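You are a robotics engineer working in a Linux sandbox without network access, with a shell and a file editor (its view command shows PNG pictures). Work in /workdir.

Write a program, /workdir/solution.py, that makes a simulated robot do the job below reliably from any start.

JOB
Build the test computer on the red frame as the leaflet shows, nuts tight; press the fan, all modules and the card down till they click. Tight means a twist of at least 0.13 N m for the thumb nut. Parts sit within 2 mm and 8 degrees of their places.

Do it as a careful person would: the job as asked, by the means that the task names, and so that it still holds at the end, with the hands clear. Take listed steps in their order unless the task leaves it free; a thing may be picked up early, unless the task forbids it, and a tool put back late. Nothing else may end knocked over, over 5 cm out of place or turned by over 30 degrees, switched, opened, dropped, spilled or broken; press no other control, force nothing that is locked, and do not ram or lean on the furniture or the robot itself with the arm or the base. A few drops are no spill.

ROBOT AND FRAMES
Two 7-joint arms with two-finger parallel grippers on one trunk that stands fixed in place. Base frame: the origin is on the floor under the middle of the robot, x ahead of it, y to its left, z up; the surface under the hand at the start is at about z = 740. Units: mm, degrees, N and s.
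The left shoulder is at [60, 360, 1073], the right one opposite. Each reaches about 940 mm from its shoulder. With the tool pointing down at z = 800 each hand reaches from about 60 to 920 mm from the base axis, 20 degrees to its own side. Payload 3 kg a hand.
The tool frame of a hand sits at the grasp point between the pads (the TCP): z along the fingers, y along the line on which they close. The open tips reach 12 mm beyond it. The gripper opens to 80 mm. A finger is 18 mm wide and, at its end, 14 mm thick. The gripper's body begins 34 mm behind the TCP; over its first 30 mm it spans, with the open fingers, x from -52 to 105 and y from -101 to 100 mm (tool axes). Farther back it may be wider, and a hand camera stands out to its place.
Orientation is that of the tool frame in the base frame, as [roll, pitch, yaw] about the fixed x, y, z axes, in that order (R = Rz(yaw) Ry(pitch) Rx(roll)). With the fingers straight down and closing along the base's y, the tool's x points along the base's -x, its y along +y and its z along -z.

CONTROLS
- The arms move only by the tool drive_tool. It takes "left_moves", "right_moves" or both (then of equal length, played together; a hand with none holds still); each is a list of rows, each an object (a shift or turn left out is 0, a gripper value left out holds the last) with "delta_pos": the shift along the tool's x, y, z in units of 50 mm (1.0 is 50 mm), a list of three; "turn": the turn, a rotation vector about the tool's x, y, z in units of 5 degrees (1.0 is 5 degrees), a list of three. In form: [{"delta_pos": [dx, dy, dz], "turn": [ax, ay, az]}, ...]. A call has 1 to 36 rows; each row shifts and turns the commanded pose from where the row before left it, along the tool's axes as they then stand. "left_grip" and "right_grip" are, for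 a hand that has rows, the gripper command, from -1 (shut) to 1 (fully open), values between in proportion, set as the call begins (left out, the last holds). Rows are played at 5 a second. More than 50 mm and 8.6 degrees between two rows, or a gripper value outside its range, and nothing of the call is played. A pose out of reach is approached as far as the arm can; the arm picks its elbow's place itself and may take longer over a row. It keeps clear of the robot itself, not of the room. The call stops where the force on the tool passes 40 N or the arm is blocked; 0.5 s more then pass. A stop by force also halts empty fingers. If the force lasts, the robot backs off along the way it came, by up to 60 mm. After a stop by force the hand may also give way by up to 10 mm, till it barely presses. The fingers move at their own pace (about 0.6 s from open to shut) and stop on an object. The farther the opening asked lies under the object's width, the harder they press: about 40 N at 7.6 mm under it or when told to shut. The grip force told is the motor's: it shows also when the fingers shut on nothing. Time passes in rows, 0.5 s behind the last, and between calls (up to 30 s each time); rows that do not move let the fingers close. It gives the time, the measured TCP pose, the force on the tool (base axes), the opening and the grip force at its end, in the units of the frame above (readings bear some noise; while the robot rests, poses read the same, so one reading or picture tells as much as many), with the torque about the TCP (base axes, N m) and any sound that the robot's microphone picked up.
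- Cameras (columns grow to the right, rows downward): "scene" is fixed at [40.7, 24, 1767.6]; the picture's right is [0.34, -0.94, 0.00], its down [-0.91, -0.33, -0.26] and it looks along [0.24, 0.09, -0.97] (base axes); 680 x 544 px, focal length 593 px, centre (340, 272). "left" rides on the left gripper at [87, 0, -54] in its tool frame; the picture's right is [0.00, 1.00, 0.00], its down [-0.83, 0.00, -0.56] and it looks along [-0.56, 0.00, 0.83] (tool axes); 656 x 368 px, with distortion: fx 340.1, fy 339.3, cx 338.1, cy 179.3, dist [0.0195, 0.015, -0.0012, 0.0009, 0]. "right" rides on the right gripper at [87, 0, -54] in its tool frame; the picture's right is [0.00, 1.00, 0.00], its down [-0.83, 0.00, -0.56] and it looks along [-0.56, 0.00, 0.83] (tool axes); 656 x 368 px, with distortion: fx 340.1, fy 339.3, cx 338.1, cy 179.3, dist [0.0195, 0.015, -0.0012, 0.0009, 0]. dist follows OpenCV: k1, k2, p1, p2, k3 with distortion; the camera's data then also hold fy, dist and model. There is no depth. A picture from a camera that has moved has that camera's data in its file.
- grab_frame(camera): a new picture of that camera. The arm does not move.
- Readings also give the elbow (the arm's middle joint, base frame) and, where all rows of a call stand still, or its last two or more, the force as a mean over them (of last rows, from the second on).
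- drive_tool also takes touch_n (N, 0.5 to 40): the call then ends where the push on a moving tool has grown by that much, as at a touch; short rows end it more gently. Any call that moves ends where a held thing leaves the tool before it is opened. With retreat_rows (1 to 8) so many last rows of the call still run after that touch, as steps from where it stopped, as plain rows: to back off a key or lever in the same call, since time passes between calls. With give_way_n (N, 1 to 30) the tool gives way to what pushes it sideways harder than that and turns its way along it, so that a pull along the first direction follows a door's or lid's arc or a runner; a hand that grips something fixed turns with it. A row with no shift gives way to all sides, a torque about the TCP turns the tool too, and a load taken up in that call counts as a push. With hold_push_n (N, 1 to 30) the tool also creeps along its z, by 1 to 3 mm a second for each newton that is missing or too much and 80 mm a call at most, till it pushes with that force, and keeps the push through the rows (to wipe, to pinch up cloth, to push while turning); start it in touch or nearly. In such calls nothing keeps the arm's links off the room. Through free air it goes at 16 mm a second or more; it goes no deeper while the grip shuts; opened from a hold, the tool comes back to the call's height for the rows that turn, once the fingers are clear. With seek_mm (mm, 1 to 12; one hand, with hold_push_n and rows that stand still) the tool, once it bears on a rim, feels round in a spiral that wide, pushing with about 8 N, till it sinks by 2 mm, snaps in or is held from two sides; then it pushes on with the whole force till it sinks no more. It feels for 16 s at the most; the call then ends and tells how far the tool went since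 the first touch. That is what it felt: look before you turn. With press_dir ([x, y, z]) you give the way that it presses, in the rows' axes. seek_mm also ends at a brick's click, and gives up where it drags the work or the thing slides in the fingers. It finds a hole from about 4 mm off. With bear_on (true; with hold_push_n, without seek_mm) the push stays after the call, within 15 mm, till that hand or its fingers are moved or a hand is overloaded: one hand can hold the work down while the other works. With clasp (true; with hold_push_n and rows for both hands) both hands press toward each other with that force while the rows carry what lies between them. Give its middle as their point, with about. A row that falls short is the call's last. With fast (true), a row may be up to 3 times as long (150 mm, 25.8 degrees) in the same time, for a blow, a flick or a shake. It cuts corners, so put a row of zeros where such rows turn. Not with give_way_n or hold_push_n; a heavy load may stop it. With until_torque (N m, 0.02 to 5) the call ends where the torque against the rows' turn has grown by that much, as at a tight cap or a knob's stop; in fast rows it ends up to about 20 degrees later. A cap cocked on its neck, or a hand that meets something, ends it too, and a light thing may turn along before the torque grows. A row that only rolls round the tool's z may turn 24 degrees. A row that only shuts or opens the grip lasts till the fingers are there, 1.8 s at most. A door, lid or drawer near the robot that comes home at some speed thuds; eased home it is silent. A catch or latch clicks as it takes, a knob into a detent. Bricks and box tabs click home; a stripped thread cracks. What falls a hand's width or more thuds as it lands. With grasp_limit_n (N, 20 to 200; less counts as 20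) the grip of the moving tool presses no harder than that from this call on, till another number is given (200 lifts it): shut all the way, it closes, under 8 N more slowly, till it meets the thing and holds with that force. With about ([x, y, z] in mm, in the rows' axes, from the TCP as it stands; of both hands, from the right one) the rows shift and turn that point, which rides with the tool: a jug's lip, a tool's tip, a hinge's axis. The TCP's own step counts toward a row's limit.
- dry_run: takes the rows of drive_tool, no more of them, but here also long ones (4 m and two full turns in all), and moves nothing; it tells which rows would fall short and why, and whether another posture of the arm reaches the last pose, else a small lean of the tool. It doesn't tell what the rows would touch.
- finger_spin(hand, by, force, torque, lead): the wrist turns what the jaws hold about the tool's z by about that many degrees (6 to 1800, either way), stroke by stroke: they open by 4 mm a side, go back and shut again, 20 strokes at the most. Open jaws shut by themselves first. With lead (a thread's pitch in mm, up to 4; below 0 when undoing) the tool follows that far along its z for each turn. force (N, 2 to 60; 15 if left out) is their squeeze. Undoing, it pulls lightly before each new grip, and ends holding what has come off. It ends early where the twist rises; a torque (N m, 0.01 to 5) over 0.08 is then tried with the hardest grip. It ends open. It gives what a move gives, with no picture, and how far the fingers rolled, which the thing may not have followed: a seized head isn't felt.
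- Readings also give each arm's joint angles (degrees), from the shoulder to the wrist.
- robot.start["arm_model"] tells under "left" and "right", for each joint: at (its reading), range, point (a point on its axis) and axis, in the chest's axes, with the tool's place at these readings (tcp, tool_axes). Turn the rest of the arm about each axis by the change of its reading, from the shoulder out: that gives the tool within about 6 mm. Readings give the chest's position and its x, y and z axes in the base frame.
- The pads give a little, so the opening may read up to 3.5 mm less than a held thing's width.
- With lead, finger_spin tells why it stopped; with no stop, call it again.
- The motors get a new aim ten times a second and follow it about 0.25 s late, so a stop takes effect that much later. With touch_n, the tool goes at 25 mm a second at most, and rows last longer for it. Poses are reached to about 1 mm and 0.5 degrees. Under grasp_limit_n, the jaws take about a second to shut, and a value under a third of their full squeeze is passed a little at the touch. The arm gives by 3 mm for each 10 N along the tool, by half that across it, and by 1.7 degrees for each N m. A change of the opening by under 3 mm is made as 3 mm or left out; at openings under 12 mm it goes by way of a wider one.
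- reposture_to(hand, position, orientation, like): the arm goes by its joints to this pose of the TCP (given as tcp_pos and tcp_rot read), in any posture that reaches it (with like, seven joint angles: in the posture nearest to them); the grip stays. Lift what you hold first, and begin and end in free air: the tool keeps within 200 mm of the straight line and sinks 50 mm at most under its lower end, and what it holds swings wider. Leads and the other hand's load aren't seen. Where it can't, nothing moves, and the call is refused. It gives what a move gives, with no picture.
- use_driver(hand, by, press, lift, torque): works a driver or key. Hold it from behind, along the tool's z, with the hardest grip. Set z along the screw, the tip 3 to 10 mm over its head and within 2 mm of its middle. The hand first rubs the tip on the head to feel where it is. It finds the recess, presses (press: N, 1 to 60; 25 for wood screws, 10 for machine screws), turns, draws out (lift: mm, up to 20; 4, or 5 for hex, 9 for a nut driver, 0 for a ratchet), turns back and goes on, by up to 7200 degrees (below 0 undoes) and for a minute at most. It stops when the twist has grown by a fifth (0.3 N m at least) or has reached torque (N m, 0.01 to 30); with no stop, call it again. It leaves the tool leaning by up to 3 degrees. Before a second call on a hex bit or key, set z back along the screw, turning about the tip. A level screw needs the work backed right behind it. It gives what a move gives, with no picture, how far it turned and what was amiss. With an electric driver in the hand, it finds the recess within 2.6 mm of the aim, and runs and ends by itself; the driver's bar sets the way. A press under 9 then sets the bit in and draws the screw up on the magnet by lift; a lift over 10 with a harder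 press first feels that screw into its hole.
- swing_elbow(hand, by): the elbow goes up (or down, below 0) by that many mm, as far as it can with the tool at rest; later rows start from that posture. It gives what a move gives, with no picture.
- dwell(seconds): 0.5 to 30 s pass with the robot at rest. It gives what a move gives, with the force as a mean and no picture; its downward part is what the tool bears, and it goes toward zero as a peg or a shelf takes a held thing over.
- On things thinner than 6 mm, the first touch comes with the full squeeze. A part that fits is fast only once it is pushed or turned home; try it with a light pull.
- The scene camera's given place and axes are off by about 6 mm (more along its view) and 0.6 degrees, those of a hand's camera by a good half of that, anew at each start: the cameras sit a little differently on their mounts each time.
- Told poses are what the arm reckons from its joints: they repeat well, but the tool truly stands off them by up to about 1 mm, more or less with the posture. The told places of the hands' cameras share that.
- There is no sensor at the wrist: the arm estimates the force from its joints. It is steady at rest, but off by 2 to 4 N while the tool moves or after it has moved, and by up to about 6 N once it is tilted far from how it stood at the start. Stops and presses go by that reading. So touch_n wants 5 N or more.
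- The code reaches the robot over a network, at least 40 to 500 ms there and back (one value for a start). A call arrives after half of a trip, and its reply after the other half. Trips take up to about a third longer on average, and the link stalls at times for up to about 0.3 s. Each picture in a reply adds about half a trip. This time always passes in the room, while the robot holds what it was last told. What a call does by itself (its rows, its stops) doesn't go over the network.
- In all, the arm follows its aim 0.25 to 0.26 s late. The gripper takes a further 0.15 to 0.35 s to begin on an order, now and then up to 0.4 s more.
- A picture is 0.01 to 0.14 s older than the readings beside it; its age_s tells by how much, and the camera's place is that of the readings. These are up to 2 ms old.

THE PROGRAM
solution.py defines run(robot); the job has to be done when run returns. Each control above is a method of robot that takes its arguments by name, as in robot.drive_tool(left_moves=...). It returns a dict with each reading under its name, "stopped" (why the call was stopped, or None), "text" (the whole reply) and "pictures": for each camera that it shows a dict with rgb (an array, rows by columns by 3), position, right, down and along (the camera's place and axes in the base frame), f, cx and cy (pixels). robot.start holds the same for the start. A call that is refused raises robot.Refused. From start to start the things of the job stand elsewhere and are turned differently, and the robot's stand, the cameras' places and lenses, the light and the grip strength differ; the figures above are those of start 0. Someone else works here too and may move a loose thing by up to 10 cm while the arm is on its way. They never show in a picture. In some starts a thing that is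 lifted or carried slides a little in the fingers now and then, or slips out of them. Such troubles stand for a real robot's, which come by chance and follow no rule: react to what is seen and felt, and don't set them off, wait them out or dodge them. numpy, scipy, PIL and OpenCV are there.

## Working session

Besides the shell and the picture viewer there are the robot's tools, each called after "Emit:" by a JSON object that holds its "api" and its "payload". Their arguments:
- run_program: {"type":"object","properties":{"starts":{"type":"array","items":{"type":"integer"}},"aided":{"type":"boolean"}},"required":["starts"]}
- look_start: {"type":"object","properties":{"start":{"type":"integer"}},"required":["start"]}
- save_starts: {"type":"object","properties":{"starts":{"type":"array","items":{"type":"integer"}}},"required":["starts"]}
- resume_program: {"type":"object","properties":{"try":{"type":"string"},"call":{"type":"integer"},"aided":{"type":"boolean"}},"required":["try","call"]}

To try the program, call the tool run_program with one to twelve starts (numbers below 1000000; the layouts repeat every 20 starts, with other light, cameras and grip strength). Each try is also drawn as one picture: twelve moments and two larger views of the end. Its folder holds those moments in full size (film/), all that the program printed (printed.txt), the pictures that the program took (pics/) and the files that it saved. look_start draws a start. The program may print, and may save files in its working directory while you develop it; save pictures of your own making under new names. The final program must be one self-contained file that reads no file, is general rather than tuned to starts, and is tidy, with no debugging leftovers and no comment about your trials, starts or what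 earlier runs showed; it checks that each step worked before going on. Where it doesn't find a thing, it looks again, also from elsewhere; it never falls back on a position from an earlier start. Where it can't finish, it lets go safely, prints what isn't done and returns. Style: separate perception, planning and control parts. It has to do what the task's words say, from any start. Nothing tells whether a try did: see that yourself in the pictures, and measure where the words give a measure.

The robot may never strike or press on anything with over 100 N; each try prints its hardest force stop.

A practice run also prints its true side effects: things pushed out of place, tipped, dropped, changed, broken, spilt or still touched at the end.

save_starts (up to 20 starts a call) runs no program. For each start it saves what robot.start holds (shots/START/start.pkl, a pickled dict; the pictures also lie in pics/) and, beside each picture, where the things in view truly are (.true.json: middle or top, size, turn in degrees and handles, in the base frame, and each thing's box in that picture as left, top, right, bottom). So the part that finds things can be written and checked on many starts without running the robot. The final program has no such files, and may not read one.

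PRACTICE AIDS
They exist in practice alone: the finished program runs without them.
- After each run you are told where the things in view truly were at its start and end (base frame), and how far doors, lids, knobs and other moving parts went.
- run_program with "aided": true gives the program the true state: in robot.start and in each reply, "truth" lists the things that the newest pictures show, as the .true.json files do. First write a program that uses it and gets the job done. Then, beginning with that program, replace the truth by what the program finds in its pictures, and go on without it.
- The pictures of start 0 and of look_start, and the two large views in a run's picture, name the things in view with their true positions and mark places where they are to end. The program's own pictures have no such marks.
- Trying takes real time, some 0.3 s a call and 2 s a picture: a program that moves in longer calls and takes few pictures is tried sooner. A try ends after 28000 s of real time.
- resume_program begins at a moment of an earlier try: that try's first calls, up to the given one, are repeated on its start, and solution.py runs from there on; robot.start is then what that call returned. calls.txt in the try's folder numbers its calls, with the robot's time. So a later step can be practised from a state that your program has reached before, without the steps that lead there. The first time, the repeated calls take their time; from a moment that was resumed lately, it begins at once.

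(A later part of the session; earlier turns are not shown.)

```bash
cd /workdir && cut -c1-420 runs/024_start37/log.txt
```

```text
 180  300  === step 4 board real 270
 184  306   base frame 0.79 [-1.5 -1.4 -0.5  0.1] total [-0.  -1.6 -0.6 -0.3]
 186  308   base frame 0.68 [ 0.  -0.4 -0.1  0.1] total [ 0.  -2.  -0.7 -0.2]
 186  308   take board [449.6 301.9 769.7] t0 left cost 0.2 lean 0 open 55  
 188  311   reloc board 0.64 [-0.4 -0.8 -0.3  0.4  0.3 -0.2] t0 TRUE[-0.2  2.   0.7] t0 y-90.0
 190  314   reloc board 0.57 [ 0.  -0.1  0.   0.   0.1  0. ] t0 TRUE[-0.2  2.1  0.6] t0 y-90.0
 192  318   closed gap 41.8 [-0.6 -0.1  0.2] F [-2.3  1.2  2.7]
 197  326   held 0.50 [-1.1  0.  -0.1 -0.2 -0.2 -0.2] [-9.5 10.  13.5]
 199  328   held 0.54 [ 0.1  0.1 -0.1  0.   0.   0. ] [-9.5 10.1 13.4]
 199  328   -- (0, 0, 0)
 202  332   push 10 left 8.7 from (0.0 0.3|0.0 0.4 -0.12) to (0.1 -0.1|0.0 0.4 -0.12) F [-1.2  0.2 -0.9] gap 41.8
 203  336   ! drive_tool ['the left tool went since the first touch: [-1.0, 2.0, -8.3]', 'stopped in row 3 (left hand): it sank and bears again, or is held from two sides; the commanded pose is now the measured one']
 203  336   seek left 0.1 (-0.6 1.9|0.0 0.5 0.38) [ 0.1 -0.2 -1.4] clock: 336.2
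 204  338   -- (0, 1.2, 0)
 206  340   push 10 left 7.6 from (-0.1 0.9|-0.1 0.1 0.08) to (-0.0 1.5|0.1 0.3 0.18) F [-0.6 -0.9 -1.2] gap 41.8
 207  344   ! drive_tool ['the left tool went since the first touch: [-0.5, 1.1, -7.5]', 'stopped in row 3 (left hand): it sank and bears again, or is held from two sides; the commanded pose is now the measured one']
 207  344   seek left -0.2 (-0.3 2.2|0.3 -0.8 0.28) [ 0.  -0.8 -2.1] clock: 344.0
 208  346   -- (0, -1.2, 0)
 217  356   push 10 left 7.8 from (-0.7 -1.8|-0.1 -0.0 -0.12) to (-0.3 -1.6|0.1 -0.1 -0.12) F [-0.7  0.1 -1.3] gap 41.8
 218  361   ! drive_tool ['the left tool went since the first touch: [0.0, 3.2, -8.1]', 'stopped in row 3 (left hand): it sank and bears again, or is held from two sides; the commanded pose is now the measured one']
 218  361   seek left 0.1 (-0.2 1.6|-0.5 1.1 0.38) [-1.1 -0.3 -3.5] clock: 360.6
 219  362   -- (1.2, 0, 0)
 222  366   push 10 left 7.7 from (1.1 0.2|0.0 0.1 -0.12) to (1.1 0.3|0.0 0.2 -0.22) F [-0.8  0.3 -1.7] gap 41.8
 223  369   ! drive_tool ['the left tool went since the first touch: [2.5, -1.0, 0.1]', 'stopped in row 3 (left hand): the force on the tool passed its limit at 40 N (the readings are from after the stop); the commanded']
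 223  369   seek left 8.1 (4.0 -1.0|-0.3 0.3 -0.32) [ 0.4  0.2 -3. ] clock: 369.2
 224  370   -- (-1.2, 0, 0)
 227  374   push 10 left 7.6 from (-1.5 0.0|0.1 -0.0 0.08) to (-1.3 0.5|-0.3 0.1 -0.02) F [ 0.   0.  -2.3] gap 41.8
 228  379   ! drive_tool ['the left tool went since the first touch: [0.7, 2.0, -7.9]', 'stopped in row 3 (left hand): it sank and bears again, or is held from two sides; the commanded pose is now the measured one']
 228  379   seek left -0.3 (-0.5 1.9|-0.4 0.1 0.28) [-0.1 -0.5 -3.5] clock: 378.8
 229  380   -- (0, 0, 0.4)
 236  389   push 10 left 7.8 from (-0.2 0.4|0.0 0.1 0.28) to (0.3 -0.0|-0.4 -0.2 0.37) F [ 0.1  0.9 -2.5] gap 41.8
 237  392   ! drive_tool ['the left tool went since the first touch: [-0.2, 1.3, -7.9]', 'stopped in row 3 (left hand): it sank and bears again, or is held from two sides; the commanded pose is now the measured one']
 237  392   seek left -0.2 (-0.0 1.2|-0.5 -0.0 0.37) [ 0.6  0.7 -3.4] clock: 392.3
 238  394   -- (0, 0, -0.4)
 244  401   push 10 left 7.6 from (0.1 0.2|-0.2 -0.1 -0.62) to (0.1 -0.2|-0.3 -0.1 -0.62) F [-0.7  0.  -2.4] gap 41.8
 245  404   ! drive_tool ['the left tool went since the first touch: [3.7, -0.9, 0.0]', 'stopped in row 3 (left hand): the force on the tool passed its limit at 40 N (the readings are from after the stop); the commanded']
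 245  404   seek left 7.9 (4.1 -1.1|-0.4 0.1 -0.62) [-1.4 -1.  -2.9] clock: 404.4
 246  406   -- (0, 2.5, 0)
 250  412   push 10 left -0.1 from (0.2 2.5|-0.1 0.1 -0.12) to (0.3 1.9|-0.3 0.1 -0.02) F [-2.  -1.1 -0.7] gap 41.8
 252  413   held 0.54 [-0.5 -0.  -0.9  0.2 -0.2 -0.1] [-10.   10.1  12.5]
 254  416   push 10 left 8.8 from (-0.1 -0.2|0.3 -0.2 0.05) to (0.1 -0.7|-0.1 -0.1 -0.05) F [-1.4  0.7 -2.4] gap 41.8
 255  418   push 25 left 8.6 from (0.1 -0.7|-0.1 -0.1 -0.05) to (0.0 -0.3|-0.1 -0.1 -0.05) F [-2.1  1.4  0.9] gap 41.8
 259  422   base frame 0.47 [ 0.  -0.2  0.2 -0.1] total [ 0.  -2.2 -0.5 -0.3]
 259  422   sits False 0.19 [-0.8 -1.9  1.4] t3.4 TRUE[-0.1 -0.7  8.8] t0 y-90.0
 263  431   base frame 0.63 [0.1 1.8 0.2 0.1] total [ 0.1 -0.4 -0.3 -0.2]
 263  431   sits False 0.68 [ 0.5 -2.2  8.2] t0.3 TRUE[-0.2 -2.6  8.7] t0 y-90.0
 265  434   base frame 0.58 [ 0.5 -0.5 -0.1 -0. ] total [ 0.6 -0.9 -0.4 -0.2]
 265  434   sits False 0.76 [ 0.9 -2.4  8.1] t0.1 TRUE[-0.7 -2.1  8.8] t0 y-90.0
 265  434   TROUBLE Lost the board does not sit in its seat
 269  441   stock - [] + board(427,76 t0 s72) n 17
 272  457   base frame 0.76 [-0.2 -0.7 -0.7 -0.1] total [ 0.4 -1.6 -1.1 -0.3]
 274  459   base frame 0.37 [ 2.3 -2.1  0.  -1.2] total [ 2.7 -3.7 -1.1 -1.5]
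 274  459   take board [427.4  76.2 793.1] t0 left cost 0.0 lean 0 open 55  
 276  461   reloc board 0.62 [-0.5 -1.9 -0.6  0.4  0.1 -0.1] t0 TRUE[-0.9  1.8  0.5] t0 y-90.0
 278  465   reloc board 0.52 [ 0.  -0.  -0.1 -0.   0.   0. ] t0 TRUE[-0.9  1.9  0.6] t0 y-90.0
 280  469   closed gap 41.8 [-0.2 -0.2 -0. ] F [ 0.5 -0.5 -0.5]
 283  472   held 0.53 [-1.2  0.   0.   0.1 -0.3 -0.2] [-10.   10.   13.5]
 285  474   held 0.55 [ 0.   0.1 -0.1 -0.   0.   0. ] [-10.   10.1  13.5]
 285  474   -- (0, 0, 0)
 288  478   push 10 left 9.0 from (0.1 0.1|-0.1 0.2 -0.09) to (-0.2 -0.3|-0.1 0.2 -0.09) F [-0.9 -0.8 -1.9] gap 41.8
 289  496   ! drive_tool ['the left tool went since the first touch: [-2.7, 0.6, -0.8]']
 289  496   seek left 8.1 (-2.5 0.1|-0.0 -0.2 0.21) [-2.8  0.1  5.5] clock: 495.5
 290  497   -- (0, 1.2, 0)
 295  502   push 10 left 8.3 from (0.0 1.1|-0.2 -0.1 -0.09) to (0.2 1.3|-0.0 -0.1 -0.09) F [-1.8 -1.1 -1.2] gap 41.8
 296  520   ! drive_tool ['the left tool went since the first touch: [-2.8, 0.3, 0.0]']
 296  520   seek left 7.9 (-2.3 1.2|-0.0 0.0 1.01) [-0.5 -2.5  1.8] clock: 519.5
 297  521   -- (0, -1.2, 0)
 306  531   push 10 left 8.0 from (0.1 -1.1|-0.0 0.2 0.11) to (0.4 -1.1|-0.0 0.1 0.11) F [-0.2  0.1 -2.2] gap 41.8
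 307  547   ! drive_tool ['the left tool went since the first touch: [7.1, -2.6, -9.5]', 'stopped in row 3 (left hand): it sank and bears again, or is held from two sides; the commanded pose is now the measured one']
 307  547   seek left -0.6 (8.2 -5.6|-7.1 -3.2 -0.89) [-1.4 -0.6 -3. ] clock: 547.0
 308  549   -- (1.2, 0, 0)
 315  557   push 10 left 8.6 from (1.6 0.1|0.2 -0.1 0.11) to (1.7 -0.0|0.2 -0.4 0.21) F [-0.3 -0.6 -3.2] gap 41.8
 316  570   ! drive_tool ['the left tool went since the first touch: [5.4, -2.7, -6.8]', 'stopped in row 3 (left hand): it sank and bears again, or is held from two sides; the commanded pose is now the measured one']
 316  570   seek left 2.0 (7.0 -3.6|-2.9 -0.7 -0.11) [-1.  -1.  -1.3] clock: 569.5
 317  571   -- (-1.2, 0, 0)
 323  578   push 10 left 6.2 from (-1.2 0.3|0.2 -0.1 0.21) to (-1.5 -0.1|-0.6 -0.1 0.11) F [ 1.1 -0.4 -2.1] gap 41.8
 324  591   ! drive_tool ['the left tool went since the first touch: [1.2, -3.6, -7.8]', 'stopped in row 3 (left hand): it sank and bears again, or is held from two sides; the commanded pose is now the measured one']
 324  591   seek left 0.1 (-0.7 -5.1|-6.7 2.2 1.14) [-0.4  0.3 -1.1] clock: 591.2
 325  593   -- (0, 0, 0.4)
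 330  599   push 10 left 5.6 from (0.5 -0.1|-0.1 -0.1 0.41) to (0.6 -0.9|-0.7 0.1 0.21) F [-1.7  1.4  3.1] gap 41.8
 331  604   ! drive_tool ['the left tool went since the first touch: [1.7, -1.8, -5.1]', 'stopped in row 3 (left hand): it sank and bears again, or is held from two sides; the commanded pose is now the measured one']
 331  604   seek left 0.2 (2.7 -3.4|-3.3 -0.2 2.01) [-1.6  0.6 -3.3] clock: 604.5
 332  606   -- (0, 0, -0.4)
 340  616   push 10 left 4.8 from (0.1 -0.1|-0.2 0.1 -0.69) to (0.1 -0.7|-0.6 0.2 -0.39) F [-1.   0.2 -1.7] gap 41.8
 341  617   -- (0, 2.5, 0)
 345  622   push 10 left 4.7 from (0.1 2.6|-0.3 -0.3 -0.19) to (0.1 2.6|-0.4 -0.1 -0.19) F [-1.2 -0.3 -0.6] gap 41.8
 347  623   held 0.51 [-0.1  0.1 -0.5 -2.3 -0.3  0.3] [-10.   10.2  13. ]
 349  629   push 10 left 7.8 from (0.1 0.4|0.3 -0.0 0.08) to (0.9 -0.5|-0.6 0.1 -0.23) F [-2.3 -1.  -2.3] gap 41.8
 350  631   push 25 left 5.2 from (0.9 -0.5|-0.6 0.1 -0.23) to (0.8 -0.9|-1.9 -0.1 -0.54) F [-0.8  0.6 -0.8] gap 41.8
 354  635   base frame 0.22 [-3.9  3.1  0.   0.9] total [-1.2 -0.6 -1.1 -0.5]
 354  635   sits False 0.08 [-0.3  0.2  0.4] t0.7 TRUE[ 6.  -3.4  0.4] t8 y-92.0
 358  644   base frame 0.62 [-3.5  3.6  0.2  1.7] total [-4.7  3.  -0.9  1.2]
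 358  644   sits False 0.06 [-0.5  0.4 -0.3] t1.3 TRUE[ 9.5 -7.   0.3] t8 y-92.0
 360  647   base frame 0.57 [ 0.4 -0.2  0.1 -0. ] total [-4.3  2.8 -0.8  1.2]
 360  647   sits False 0.05 [-0.3 -1.1 -1.9] t2.2 TRUE[ 9.2 -6.9  0.2] t8 y-92.0
 360  647   TROUBLE Lost the board does not sit in its seat
 364  653   stock - [] + board(431,75 t7 s74) n 17
 367  670   base frame 0.73 [-0.3 -0.8 -0.  -0. ] total [-4.7  2.  -0.8  1.1]
 369  673   base frame 0.58 [-0.1 -0.6  0.2 -0. ] total [-4.7  1.4 -0.6  1.1]
 369  673   take board [431.8  75.2 784.2] t7 left cost 0.2 lean 7 open 55  
 371  675   reloc board 0.63 [-0.6 -2.1 -0.5  0.5 -0.  -0.1] t7 TRUE[-0.1  2.   0.2] t8 y-92.0
 373  678   reloc board 0.53 [ 0. -0.  0. -0.  0.  0.] t7 TRUE[-0.2  2.   0.2] t8 y-92.0
 375  683   closed gap 41.8 [-0.3 -0.   0.7] F [-1.1 -0.3  1.9]
 380  689   held 0.52 [-0.9  0.1 -0.1 -0.1 -0.2 -0.1] [-9.5 10.1 14.2]
 382  691   held 0.55 [ 0.   0.  -0.1 -0.   0.   0. ] [-9.5 10.1 14.1]
 382  691   -- (0, 0, 0)
 384  694   push 10 left 8.4 from (0.0 0.2|0.0 0.1 0.00) to (-0.2 -0.0|0.0 0.1 0.00) F [-1.5 -0.6 -2.6] gap 41.8
 385  698   ! drive_tool ['the left tool went since the first touch: [-0.5, 2.8, -8.1]', 'stopped in row 3 (left hand): it sank and bears again, or is held from two sides; the commanded pose is now the measured one']
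 385  698   seek left 0.2 (-0.2 2.8|0.1 -0.5 0.20) [ 0.   0.9 -3. ] clock: 698.3
 386  700   -- (0, 1.2, 0)
 390  705   push 10 left 8.3 from (-0.2 1.2|0.1 0.2 -0.20) to (0.1 1.1|0.0 0.1 -0.20) F [ 0.  -1.5 -1.1] gap 41.8
 391  708   ! drive_tool ['the left tool went since the first touch: [-0.4, 1.1, -8.1]', 'stopped in row 3 (left hand): it sank and bears again, or is held from two sides; the commanded pose is now the measured one']
 391  708   seek left 0.4 (-1.0 1.8|-0.5 2.1 -0.19) [ 0.1 -0.3 -1.1] clock: 708.4
 392  710   -- (0, -1.2, 0)
 400  719   push 10 left 8.0 from (-0.2 -1.0|-0.1 -0.1 -0.20) to (-0.0 -1.2|0.3 0.1 0.40) F [-0.1 -0.7 -1.2] gap 41.8
 401  727   ! drive_tool ['the left tool went since the first touch: [-0.7, 3.9, -8.8]', 'stopped in row 3 (left hand): it sank and bears again, or is held from two sides; the commanded pose is now the measured one']
 401  727   seek left -0.7 (-0.6 2.3|0.0 0.1 -0.20) [ 0.5 -0.7 -4. ] clock: 726.6
 402  728   -- (1.2, 0, 0)
 410  738   push 10 left 7.1 from (0.9 0.1|-0.2 0.1 0.10) to (1.3 0.0|-0.2 0.2 0.10) F [ 1.7 -0.9 -2.5] gap 41.8
 411  742   ! drive_tool ['the left tool went since the first touch: [-1.6, 2.3, -7.9]', 'stopped in row 3 (left hand): it sank and bears again, or is held from two sides; the commanded pose is now the measured one']
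 411  742   seek left -0.9 (-0.2 2.2|-0.5 -0.9 0.10) [-0.2  0.2 -2.3] clock: 741.9
 412  744   -- (-1.2, 0, 0)
 415  748   push 10 left 7.1 from (-1.3 -0.0|-0.1 0.0 0.00) to (-1.0 -0.2|-0.2 0.0 0.00) F [-0.5 -1.5 -3.7] gap 41.8
 416  752   ! drive_tool ['the left tool went since the first touch: [0.0, 1.9, -7.8]', 'stopped in row 3 (left hand): it sank and bears again, or is held from two sides; the commanded pose is now the measured one']
 416  752   seek left -0.8 (-0.8 1.7|-0.2 0.1 0.00) [-1.1 -0.6 -2.5] clock: 752.0
 417  754   -- (0, 0, 0.4)
 419  756   push 10 left 6.9 from (-0.1 0.3|0.0 0.2 0.30) to (-0.3 1.0|0.0 0.2 0.30) F [-0.2  0.3 -2.3] gap 41.8
 420  762   ! drive_tool ['the left tool went since the first touch: [-0.2, 1.8, -7.7]', 'stopped in row 3 (left hand): it sank and bears again, or is held from two sides; the commanded pose is now the measured one']
 420  762   seek left -0.7 (-0.1 2.3|-0.1 -0.5 0.00) [ 0.3  0.3 -2.2] clock: 761.6
 421  763   -- (0, 0, -0.4)
 428  771   push 10 left 7.1 from (-0.2 -0.2|0.0 -0.0 -0.50) to (-0.2 -0.1|-0.1 -0.0 -0.50) F [ 0.2 -0.5 -2.5] gap 41.8
 429  776   ! drive_tool ['the left tool went since the first touch: [-0.2, 2.7, -7.9]', 'stopped in row 3 (left hand): it sank and bears again, or is held from two sides; the commanded pose is now the measured one']
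 429  776   seek left -0.8 (-0.1 2.5|-0.2 -0.2 0.20) [-1.7 -0.9 -2.9] clock: 775.8
 430  778   -- (0, 2.5, 0)
 437  786   push 10 left -1.0 from (-0.3 2.7|0.0 0.2 0.00) to (0.0 2.3|-0.2 0.0 0.00) F [-1.7  0.  -0.7] gap 41.8
 439  788   held 0.55 [-0.5  0.  -1.5  0.  -0.2 -0.1] [-9.9 10.1 12.6]
 442  792   push 10 left 8.3 from (-0.0 0.0|-0.0 -0.3 0.14) to (-0.3 -0.4|-0.1 -0.2 0.14) F [-0.4 -0.8 -0.7] gap 41.8
 443  794   push 25 left 8.2 from (-0.3 -0.4|-0.1 -0.2 0.14) to (0.2 -0.7|-0.1 -0.3 0.14) F [-1.6  0.6  1.3] gap 41.8
 447  798   base frame 0.47 [-0.1 -0.1 -0.  -0.1] total [-4.8  1.4 -0.7  1. ]
 447  798   sits False 0.20 [-0.4 -2.2  2.5] t2.8 TRUE[ 0.7 -1.3  9. ] t0 y-89.0
 451  807   base frame 0.68 [0.6 2.  0.3 0.1] total [-4.3  3.4 -0.4  1.1]
 451  807   sits False 0.69 [ 0.5 -2.6  8.3] t0.3 TRUE[ 0.2 -3.4  8.8] t0 y-89.0
 453  811   base frame 0.58 [ 0.3 -0.5 -0.  -0. ] total [-4.   2.9 -0.4  1. ]
 453  811   sits False 0.72 [ 0.8 -2.9  8.2] t0.1 TRUE[-0.2 -2.9  8.8] t0 y-89.0
 453  811   TROUBLE Lost the board does not sit in its seat
 457  817   stock - [] + board(422,79 t0 s72) n 17
 460  834   base frame 0.76 [-0.  -0.6 -0.5 -0.1] total [-4.   2.2 -1.   1. ]
 464  839   base frame 0.39 [ 3.1 -2.  -0.  -1.4] total [-0.9  0.2 -1.  -0.4]
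 464  839   take board [422.7  79.  791.4] t0 left cost 0.0 lean 0 open 55  
 466  841   reloc board 0.63 [-0.3 -1.6  0.9 -0.4 -0.2 -0. ] t0 TRUE[-0.3  1.5  0.7] t0 y-89.0
 468  844   reloc board 0.50 [ 0.  -0.1 -0.  -0.   0.1  0. ] t0 TRUE[-0.3  1.5  0.8] t0 y-89.0
 471  850   closed gap 41.8 [-0.3 -0.  -0.2] F [-1.6 -0.1 -0.7]
 474  853   held 0.54 [-1.2 -0.  -0.3 -0.1 -0.2 -0.1] [-9.9 10.  13. ]
 476  855   held 0.56 [ 0.   0.1 -0.1  0.  -0.1  0. ] [-9.8 10.1 12.9]
 476  855   -- (0, 0, 0)
 481  861   push 10 left 9.0 from (0.0 0.4|-0.0 -0.2 -0.06) to (-0.1 0.6|-0.0 -0.2 -0.06) F [-1.1  1.1 -2.8] gap 41.8
 482  878   ! drive_tool ['the left tool went since the first touch: [2.9, -6.4, -10.0]', 'stopped in row 3 (left hand): it sank and bears again, or is held from two sides; the commanded pose is now the measured one']
 482  878   seek left 0.2 (3.0 -7.7|-7.5 0.5 -1.35) [ 0.2  1.1 -1. ] clock: 877.9
 483  879   -- (0, 1.2, 0)
 485  882   push 10 left 8.5 from (0.1 1.2|0.1 -0.3 0.14) to (0.3 0.9|0.2 -0.1 0.04) F [ 0.3 -0.7 -2.6] gap 41.8
 486  894   ! drive_tool ['the left tool went since the first touch: [0.4, -1.7, -7.1]', 'stopped in row 3 (left hand): it sank and bears again, or is held from two sides; the commanded pose is now the measured one']
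< truncated lines 162-544 >
...3,91 t3 s72) n 17
1171 2258   base frame 0.67 [-0.1 -0.4 -0.4 -0.1] total [-21.4  13.7  -0.8   2.4]
1173 2260   base frame 0.51 [-0.6 -1.4 -0.3 -0.2] total [-22.   12.3  -1.    2.2]
1173 2260   take board [403.6  91.2 789.2] t3 left cost 0.0 lean 3 open 55  
1175 2262   reloc board 0.62 [ 1.  -0.7  3.2  2.8  2.4 -2.2] t0 TRUE[-0.2  2.2  0.6] t0 y-88.0
1177 2266   reloc board 0.53 [-0.1 -0.1 -0.  -0.1  0.   0.1] t0 TRUE[-0.2  2.2  0.7] t0 y-88.0
1181 2273   closed gap 41.8 [ 0.1  0.3 -0.1] F [-2.8  0.6  2.5]
1184 2276   held 0.55 [-1.   0.1 -0.2  0.2 -0.3  0. ] [-10.1  10.1  13.3]
1186 2278   held 0.56 [ 0.   0.  -0.1 -0.1 -0.  -0. ] [-10.1  10.1  13.2]
1186 2278   -- (0, 0, 0)
1193 2286   push 10 left 8.9 from (-0.1 0.2|-0.0 0.2 -0.14) to (0.1 -0.1|-0.1 0.2 -0.14) F [-0.5 -0.5 -2.5] gap 41.8
1194 2291   ! drive_tool ['the left tool went since the first touch: [-1.2, 2.4, -8.3]', 'stopped in row 3 (left hand): it sank and bears again, or is held from two sides; the commanded pose is now the measured one']
1194 2291   seek left 0.8 (-1.0 2.3|-0.1 0.8 0.36) [-0.1  0.8 -3.5] clock: 2290.7
1195 2292   -- (0, 1.2, 0)
1200 2298   push 10 left 8.3 from (-0.4 1.0|0.1 0.2 0.06) to (-0.5 1.4|0.0 0.1 -0.04) F [-1.6 -1.  -3.3] gap 41.8
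1201 2302   ! drive_tool ['the left tool went since the first touch: [0.0, 1.0, -7.8]', 'stopped in row 3 (left hand): it sank and bears again, or is held from two sides; the commanded pose is now the measured one']
1201 2302   seek left 0.6 (-0.3 2.4|-0.0 0.4 0.16) [ 0.1 -0.2 -4.2] clock: 2301.9
1202 2303   -- (0, -1.2, 0)
1204 2306   push 10 left 8.3 from (-0.1 -1.3|0.0 -0.2 0.16) to (0.7 -1.4|0.0 -0.1 0.16) F [-1.3  0.7  0. ] gap 41.8
1205 2312   ! drive_tool ['the left tool went since the first touch: [-0.5, 4.0, -7.9]', 'stopped in row 3 (left hand): it sank and bears again, or is held from two sides; the commanded pose is now the measured one']
1205 2312   seek left 0.3 (0.1 2.3|0.0 0.1 0.36) [-1.5 -1.5 -2.2] clock: 2312.4
1206 2314   -- (1.2, 0, 0)
1212 2321   push 10 left 8.3 from (0.8 -0.3|0.2 0.0 -0.14) to (1.4 -0.2|0.1 -0.0 -0.14) F [-0.8 -1.3 -3. ] gap 41.8
1213 2326   ! drive_tool ['the left tool went since the first touch: [-0.8, 2.6, -8.0]', 'stopped in row 3 (left hand): it sank and bears again, or is held from two sides; the commanded pose is now the measured one']
1213 2326   seek left 0.5 (0.9 2.3|-0.0 0.4 0.06) [-1.1 -1.8 -2. ] clock: 2325.9
1214 2327   -- (-1.2, 0, 0)
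1222 2336   push 10 left 8.5 from (-1.0 -0.1|0.1 0.3 0.06) to (-0.7 -0.5|-0.0 0.3 0.06) F [-1.1  0.2 -1.4] gap 41.8
1223 2340   ! drive_tool ['the left tool went since the first touch: [0.7, 2.8, -7.9]', 'stopped in row 3 (left hand): it sank and bears again, or is held from two sides; the commanded pose is now the measured one']
1223 2340   seek left 0.5 (0.3 2.1|0.1 0.4 0.06) [-1.7 -0.5 -2.5] clock: 2340.5
1224 2342   -- (0, 0, 0.4)
1232 2351   push 10 left 8.4 from (-0.0 0.5|0.1 -0.1 0.46) to (0.6 0.4|0.0 0.1 0.46) F [-0.5 -0.7 -3.7] gap 41.8
1233 2356   ! drive_tool ['the left tool went since the first touch: [-0.3, 2.3, -8.0]', 'stopped in row 3 (left hand): it sank and bears again, or is held from two sides; the commanded pose is now the measured one']
1233 2356   seek left 0.4 (0.3 2.1|-0.0 0.2 0.16) [ 0.5  0.  -2.1] clock: 2355.7
1234 2357   -- (0, 0, -0.4)
1236 2360   push 10 left 8.1 from (-0.3 0.0|-0.1 0.2 -0.34) to (-0.0 -0.3|-0.1 0.2 -0.34) F [ 0.   0.9 -2. ] gap 41.8
1237 2364   ! drive_tool ['the left tool went since the first touch: [0.1, 2.7, -8.0]', 'stopped in row 3 (left hand): it sank and bears again, or is held from two sides; the commanded pose is now the measured one']
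1237 2364   seek left 0.1 (0.1 2.3|-0.1 0.3 0.16) [-0.2  0.1 -2. ] clock: 2364.1
1238 2366   -- (0, 2.5, 0)
1244 2373   push 10 left 0.3 from (0.3 2.9|0.1 -0.1 -0.14) to (0.5 2.4|0.0 -0.0 -0.14) F [-0.1 -1.2 -0.7] gap 41.8
1246 2375   held 0.55 [-0.5  0.  -0.7 -0.  -0.2  0. ] [-10.5  10.1  12.5]
1251 2381   push 10 left 9.1 from (-0.2 -0.3|-0.1 0.0 0.14) to (0.2 -0.3|-0.1 0.0 0.14) F [-0.6 -1.3 -1.2] gap 41.8
1252 2384   push 25 left 9.0 from (0.2 -0.3|-0.1 0.0 0.14) to (0.2 -1.1|-0.0 0.0 0.14) F [-1.4 -1.4 -2.2] gap 41.8
1256 2388   base frame 0.48 [0.6 0.3 0.4 0.1] total [-21.4  12.6  -0.6   2.3]
1256 2388   sits False 0.13 [-1.3 -1.   0.4] t2.5 TRUE[ 0.3 -1.5  9. ] t0 y-88.0
1260 2397   base frame 0.70 [0.4 1.8 0.3 0.1] total [-21.   14.4  -0.4   2.4]
1260 2397   sits False 0.69 [-0.  -3.   8.3] t0.3 TRUE[-0.1 -3.4  8.8] t0 y-88.0
1262 2400   base frame 0.57 [ 0.3 -0.5  0.2 -0.1] total [-20.8  13.9  -0.2   2.2]
1262 2400   sits False 0.37 [0.  1.1 8. ] t1.0 TRUE[-0.3 -2.9  8.6] t0 y-88.0
1262 2400   TROUBLE Lost the board does not sit in its seat
1266 2407   stock - [] + board(405,90 t0 s71) n 17
1269 2425   base frame 0.77 [-0.  -0.7 -0.5 -0. ] total [-20.8  13.2  -0.7   2.2]
1271 2427   base frame 0.50 [ 0.6 -0.6 -0.  -0.2] total [-20.2  12.6  -0.8   2. ]
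1271 2427   take board [405.4  90.2 792.9] t0 left cost 0.0 lean 0 open 55  
1273 2429   reloc board 0.64 [-0.3 -1.7 -0.7  0.4 -0.  -0.1] t0 TRUE[-0.1  1.7  0.8] t0 y-88.0
1275 2433   reloc board 0.51 [-0.  -0.1  0.1 -0.   0.   0. ] t0 TRUE[-0.1  1.7  0.7] t0 y-88.0
1277 2437   closed gap 41.8 [-0.4 -0.3  0.1] F [-1.2 -0.4 -1.8]
1280 2440   held 0.52 [-1.   0.2 -0.4 -0.2 -0.3  0. ] [-9.7 10.2 13.2]
1282 2442   held 0.55 [ 0.  -0.1 -0.  -0.1  0.  -0.1] [-9.7 10.1 13.1]
1282 2442   -- (0, 0, 0)
1285 2447   push 10 left 8.7 from (-0.2 0.3|0.1 0.3 -0.14) to (-0.1 0.2|0.1 0.3 -0.14) F [-1.2 -0.2 -2.7] gap 41.8
1286 2454   ! drive_tool ['the left tool went since the first touch: [-1.7, 2.6, -8.5]', 'stopped in row 3 (left hand): it sank and bears again, or is held from two sides; the commanded pose is now the measured one']
1286 2454   seek left 0.3 (-1.5 2.5|0.1 0.7 0.66) [ 0.3  0.2 -2.8] clock: 2453.6
1287 2455   -- (0, 1.2, 0)
1296 2465   push 10 left 8.1 from (-0.3 1.9|-0.1 -0.1 0.26) to (-0.4 1.8|0.2 0.2 0.26) F [-2.  -2.  -3.4] gap 41.8
1297 2469   ! drive_tool ['the left tool went since the first touch: [-1.1, 0.3, -7.8]', 'stopped in row 3 (left hand): it sank and bears again, or is held from two sides; the commanded pose is now the measured one']
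1297 2469   seek left 0.3 (-1.1 1.9|-0.1 0.1 0.46) [-1.3 -0.5 -2.2] clock: 2469.0
1298 2470   -- (0, -1.2, 0)
1301 2474   push 10 left 8.3 from (-0.2 -1.5|0.2 0.1 -0.04) to (-0.2 -1.8|-0.1 0.1 -0.04) F [ 1.9 -0.1 -3.7] gap 41.8
1302 2481   ! drive_tool ['the left tool went since the first touch: [-1.1, 4.3, -7.9]', 'stopped in row 3 (left hand): it sank and bears again, or is held from two sides; the commanded pose is now the measured one']
1302 2481   seek left 0.3 (-1.2 2.8|-0.2 0.3 0.56) [-1.2  1.  -2.8] clock: 2481.2
1303 2483   -- (1.2, 0, 0)
1307 2488   push 10 left 8.2 from (1.5 0.2|-0.3 -0.4 0.05) to (1.3 0.3|-0.2 -0.1 0.06) F [-0.7  0.  -3.3] gap 41.8
1308 2494   ! drive_tool ['the left tool went since the first touch: [-2.8, 2.9, -8.0]', 'stopped in row 3 (left hand): it sank and bears again, or is held from two sides; the commanded pose is now the measured one']
1308 2494   seek left 0.2 (-1.2 2.4|-0.5 0.1 0.75) [-1.7  2.  -4.4] clock: 2494.2
1309 2496   -- (-1.2, 0, 0)
1318 2506   push 10 left 8.3 from (-1.7 0.0|0.1 0.0 0.26) to (-1.0 -0.2|-0.0 0.0 0.16) F [-0.4  0.3 -2.1] gap 41.8
1319 2510   ! drive_tool ['the left tool went since the first touch: [0.0, 2.9, -7.8]', 'stopped in row 3 (left hand): it sank and bears again, or is held from two sides; the commanded pose is now the measured one']
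1319 2510   seek left 0.3 (-0.8 2.6|-0.1 0.2 0.36) [-0.9  0.3 -2.2] clock: 2510.0
1320 2512   -- (0, 0, 0.4)
1325 2518   push 10 left 8.1 from (-0.2 -0.4|0.2 0.2 0.36) to (0.1 -0.4|-0.1 -0.1 0.26) F [-2.2  0.2 -1.9] gap 41.8
1326 2522   ! drive_tool ['the left tool went since the first touch: [-0.9, 2.7, -8.0]', 'stopped in row 3 (left hand): it sank and bears again, or is held from two sides; the commanded pose is now the measured one']
1326 2522   seek left 0.1 (-0.9 2.6|-0.4 0.0 0.55) [-1.5  0.  -1.6] clock: 2521.5
1327 2523   -- (0, 0, -0.4)
1331 2528   push 10 left 8.2 from (0.3 -0.3|-0.0 0.0 -0.44) to (0.4 -0.7|-0.1 0.1 -0.44) F [-0.7 -0.2 -2.6] gap 41.8
1332 2532   ! drive_tool ['the left tool went since the first touch: [2.9, 2.2, 0.0]', 'stopped in row 3 (left hand): the force on the tool passed its limit at 40 N (the readings are from after the stop); the commanded']
1332 2532   seek left 8.0 (3.2 1.7|-0.3 0.3 -0.64) [-0.9 -0.7 -3.4] clock: 2531.6
1333 2533   -- (0, 2.5, 0)
1336 2536   push 10 left 7.7 from (0.1 2.6|0.1 -0.2 -0.04) to (0.3 2.5|0.1 0.0 -0.04) F [-0.3 -1.2 -2.7] gap 41.8
1337 2540   ! drive_tool ['the left tool went since the first touch: [-0.7, -0.3, -7.5]', 'stopped in row 3 (left hand): it sank and bears again, or is held from two sides; the commanded pose is now the measured one']
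1337 2540   seek left 0.0 (-0.3 1.9|-0.6 -0.6 0.55) [-0.8 -1.2 -2.4] clock: 2539.5
1339 2541   held 0.54 [-0.9 -0.1 -0.7  0.5 -0.8  0.1] [-10.6  10.   12.5]
1341 2544   push 10 left 9.0 from (0.3 0.0|-0.2 0.2 0.00) to (0.4 0.2|-0.1 0.2 0.00) F [-0.9  0.2 -0.9] gap 41.8
1342 2546   push 25 left 9.0 from (0.4 0.2|-0.1 0.2 0.00) to (0.7 -0.1|-0.1 0.2 -0.10) F [-0.8  0.5  1.1] gap 41.8
1346 2550   base frame 0.50 [-0.3  0.2  0.4  0.2] total [-20.5  12.9  -0.4   2.1]
1346 2550   sits False 0.22 [ 0.2 -2.4  3.1] t2.8 TRUE[ 1.4 -0.8  8.8] t0 y-88.0
1350 2558   base frame 0.64 [-0.2  1.5 -0.2  0.2] total [-20.7  14.4  -0.6   2.3]
1350 2558   sits False 0.69 [ 1.8 -2.3  8.5] t0.3 TRUE[ 1.5 -2.4  9. ] t0 y-88.0
1352 2562   base frame 0.57 [ 0.1 -0.3  0.1  0. ] total [-20.5  14.1  -0.5   2.3]
1352 2562   sits False 0.76 [ 2.3 -2.3  8.3] t0.1 TRUE[ 1.4 -2.1  8.9] t0 y-88.0
1352 2562   TROUBLE Lost the board does not sit in its seat
1356 2568   stock - [] + board(407,91 t0 s72) n 17
1359 2586   base frame 0.74 [ 0.  -0.5 -0.2 -0.1] total [-20.5  13.5  -0.7   2.2]
1361 2588   base frame 0.36 [ 3.6 -2.  -0.  -1.5] total [-16.9  11.6  -0.8   0.8]
1361 2588   take board [407.6  91.2 792.8] t0 left cost 0.0 lean 0 open 55  
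1363 2590   reloc board 0.63 [-0.1 -1.9 -0.5  0.5  0.1 -0.1] t0 TRUE[-0.5  1.8  0.7] t0 y-88.0
1365 2594   reloc board 0.53 [-0.1 -0.  -0.   0.   0.   0. ] t0 TRUE[-0.4  1.9  0.7] t0 y-88.0
1367 2598   closed gap 41.8 [ 0.   0.2 -0.4] F [-0.5 -1.3  0. ]
1370 2601   held 0.53 [-1.2  0.1 -0.3 -0.  -0.2 -0.1] [-10.2  10.1  12.8]
1372 2603   held 0.56 [ 0. -0. -0. -0.  0.  0.] [-10.2  10.1  12.7]
1372 2603   -- (0, 0, 0)
1376 2608   push 10 left 8.7 from (-0.5 -0.1|-0.0 0.1 -0.08) to (-0.4 -0.5|-0.0 0.1 -0.08) F [-0.6 -1.6 -2.6] gap 41.8
1377 2621   ! drive_tool ['the left tool went since the first touch: [2.5, -4.7, -9.8]', 'stopped in row 3 (left hand): it sank and bears again, or is held from two sides; the commanded pose is now the measured one']
1377 2621   seek left 0.2 (1.6 -6.7|-7.5 0.1 -3.10) [-0.9 -0.3 -3.9] clock: 2620.8
1378 2622   -- (0, 1.2, 0)
1380 2625   push 10 left 8.6 from (0.3 1.3|0.1 -0.1 0.02) to (-0.1 1.4|0.1 -0.1 0.02) F [ 0.3 -0.1 -0.2] gap 41.8
1381 2642   ! drive_tool ['the left tool went since the first touch: [0.3, 3.2, 0.0]']
1381 2642   seek left 8.6 (0.8 4.1|-0.0 0.2 0.82) [-4.1 -0.1 10.7] clock: 2642.5
1382 2644   -- (0, -1.2, 0)
1384 2646   push 10 left 8.8 from (-0.0 -1.1|0.1 -0.2 -0.18) to (-0.1 -1.3|-0.1 -0.1 -0.28) F [-1.9 -0.4 -4.2] gap 41.8
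1385 2658   ! drive_tool ['the left tool went since the first touch: [1.9, 0.8, -9.8]', 'stopped in row 3 (left hand): it sank and bears again, or is held from two sides; the commanded pose is now the measured one']
1385 2658   seek left 0.1 (1.3 -1.7|-7.7 0.5 -4.38) [-1.7 -0.6 -3. ] clock: 2657.7
1386 2659   -- (1.2, 0, 0)
1394 2669   push 10 left 8.5 from (1.6 0.3|-0.2 -0.1 -0.18) to (1.5 -1.1|0.1 0.0 -0.18) F [-0.9  0.2 -0.3] gap 41.8
1395 2680   ! drive_tool ['the left tool went since the first touch: [0.3, 1.3, -10.0]', 'stopped in row 3 (left hand): it sank and bears again, or is held from two sides; the commanded pose is now the measured one']
1395 2680   seek left -0.1 (1.2 -0.7|-7.5 0.4 -3.89) [-0.5 -0.9 -3.2] clock: 2679.8
1396 2681   -- (-1.2, 0, 0)
1402 2689   push 10 left 8.5 from (-1.1 -0.2|-0.1 -0.1 -0.18) to (-1.3 -0.1|0.1 0.1 -0.08) F [-0.2  0.1 -2.5] gap 41.8
1403 2702   ! drive_tool ['the left tool went since the first touch: [3.1, -4.6, -9.6]', 'stopped in row 3 (left hand): it sank and bears again, or is held from two sides; the commanded pose is now the measured one']
1403 2702   seek left 0.2 (1.7 -6.0|-7.0 0.4 -1.18) [-1.5 -0.2 -3.1] clock: 2702.1
1404 2704   -- (0, 0, 0.4)
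1406 2706   push 10 left 8.8 from (-0.1 -0.0|-0.2 0.0 0.22) to (0.3 0.0|-0.1 -0.1 0.22) F [-0.6 -2.2 -3.5] gap 41.8
1407 2718   ! drive_tool ['the left tool went since the first touch: [1.1, -4.2, -10.2]', 'stopped in row 3 (left hand): it sank and bears again, or is held from two sides; the commanded pose is now the measured one']
1407 2718   seek left -0.1 (1.1 -5.3|-7.6 0.2 -0.49) [-0.1 -1.3 -1.1] clock: 2718.0
1408 2720   -- (0, 0, -0.4)
1411 2724   push 10 left 7.4 from (0.0 -0.2|0.1 -0.1 -0.38) to (0.7 -0.5|-0.6 0.0 -0.58) F [-0.6 -1.8 -0.3] gap 41.8
1412 2735   ! drive_tool ['the left tool went since the first touch: [-4.5, 1.1, -6.8]', 'stopped in row 3 (left hand): it sank and bears again, or is held from two sides; the commanded pose is now the measured one']
1412 2735   seek left -0.3 (-3.4 0.5|-2.5 -3.6 -1.47) [ 0.3 -1.  -2.4] clock: 2734.8
1413 2736   -- (0, 2.5, 0)
1416 2740   push 10 left 5.8 from (-0.3 2.5|-0.1 0.3 -0.08) to (0.5 2.5|-0.4 0.1 -0.28) F [-1.1 -0.9 -2.3] gap 41.8
1417 2756   ! drive_tool ['the left tool went since the first touch: [-2.6, -0.7, -4.5]', 'stopped in row 3 (left hand): it sank and bears again, or is held from two sides; the commanded pose is now the measured one']
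1417 2756   seek left 0.7 (-2.1 1.9|-0.7 -1.6 -1.49) [-2.4 -2.3 -3.3] clock: 2756.4
1419 2758   held 0.33 [-0.1  0.2  0.8 -1.6  1.4  1.4] [-10.3  10.3  13.5]
1424 2766   push 10 left 5.2 from (0.3 0.2|0.0 0.0 -0.15) to (0.2 -0.6|-0.9 -0.2 -0.34) F [-1.  -1.4 -1.3] gap 41.8
1425 2768   push 25 left 4.8 from (0.2 -0.6|-0.9 -0.2 -0.34) to (0.7 -0.1|-0.7 -0.3 -0.14) F [-1.7 -1.4 -2.7] gap 41.8
1429 2773   base frame 0.16 [ 0.   0.8 -0.1 -0.7] total [-16.9  12.3  -0.8   0.1]
1429 2773   sits False 0.12 [ 1.8 -0.1  0.4] t0.6 TRUE[ 1.7 -0.4  0.2] t8 y-88.0
1433 2781   base frame 0.15 [-0.4  2.   0.1  0.2] total [-17.3  14.4  -0.7   0.3]
1433 2781   sits False 0.33 [ 2.2  1.2 -1.3] t7.1 TRUE[ 2.1 -2.4  0.1] t8 y-88.0
1435 2785   base frame 0.57 [-7.1  3.8  0.1  3.3] total [-24.4  18.2  -0.7   3.6]
1435 2785   sits False 0.04 [ 0.3 -0.5 -0.7] t2.0 TRUE[ 9.2 -6.2  0. ] t8 y-88.0
1435 2785   TROUBLE Lost the board does not sit in its seat
1436 2789  END real 5275
```

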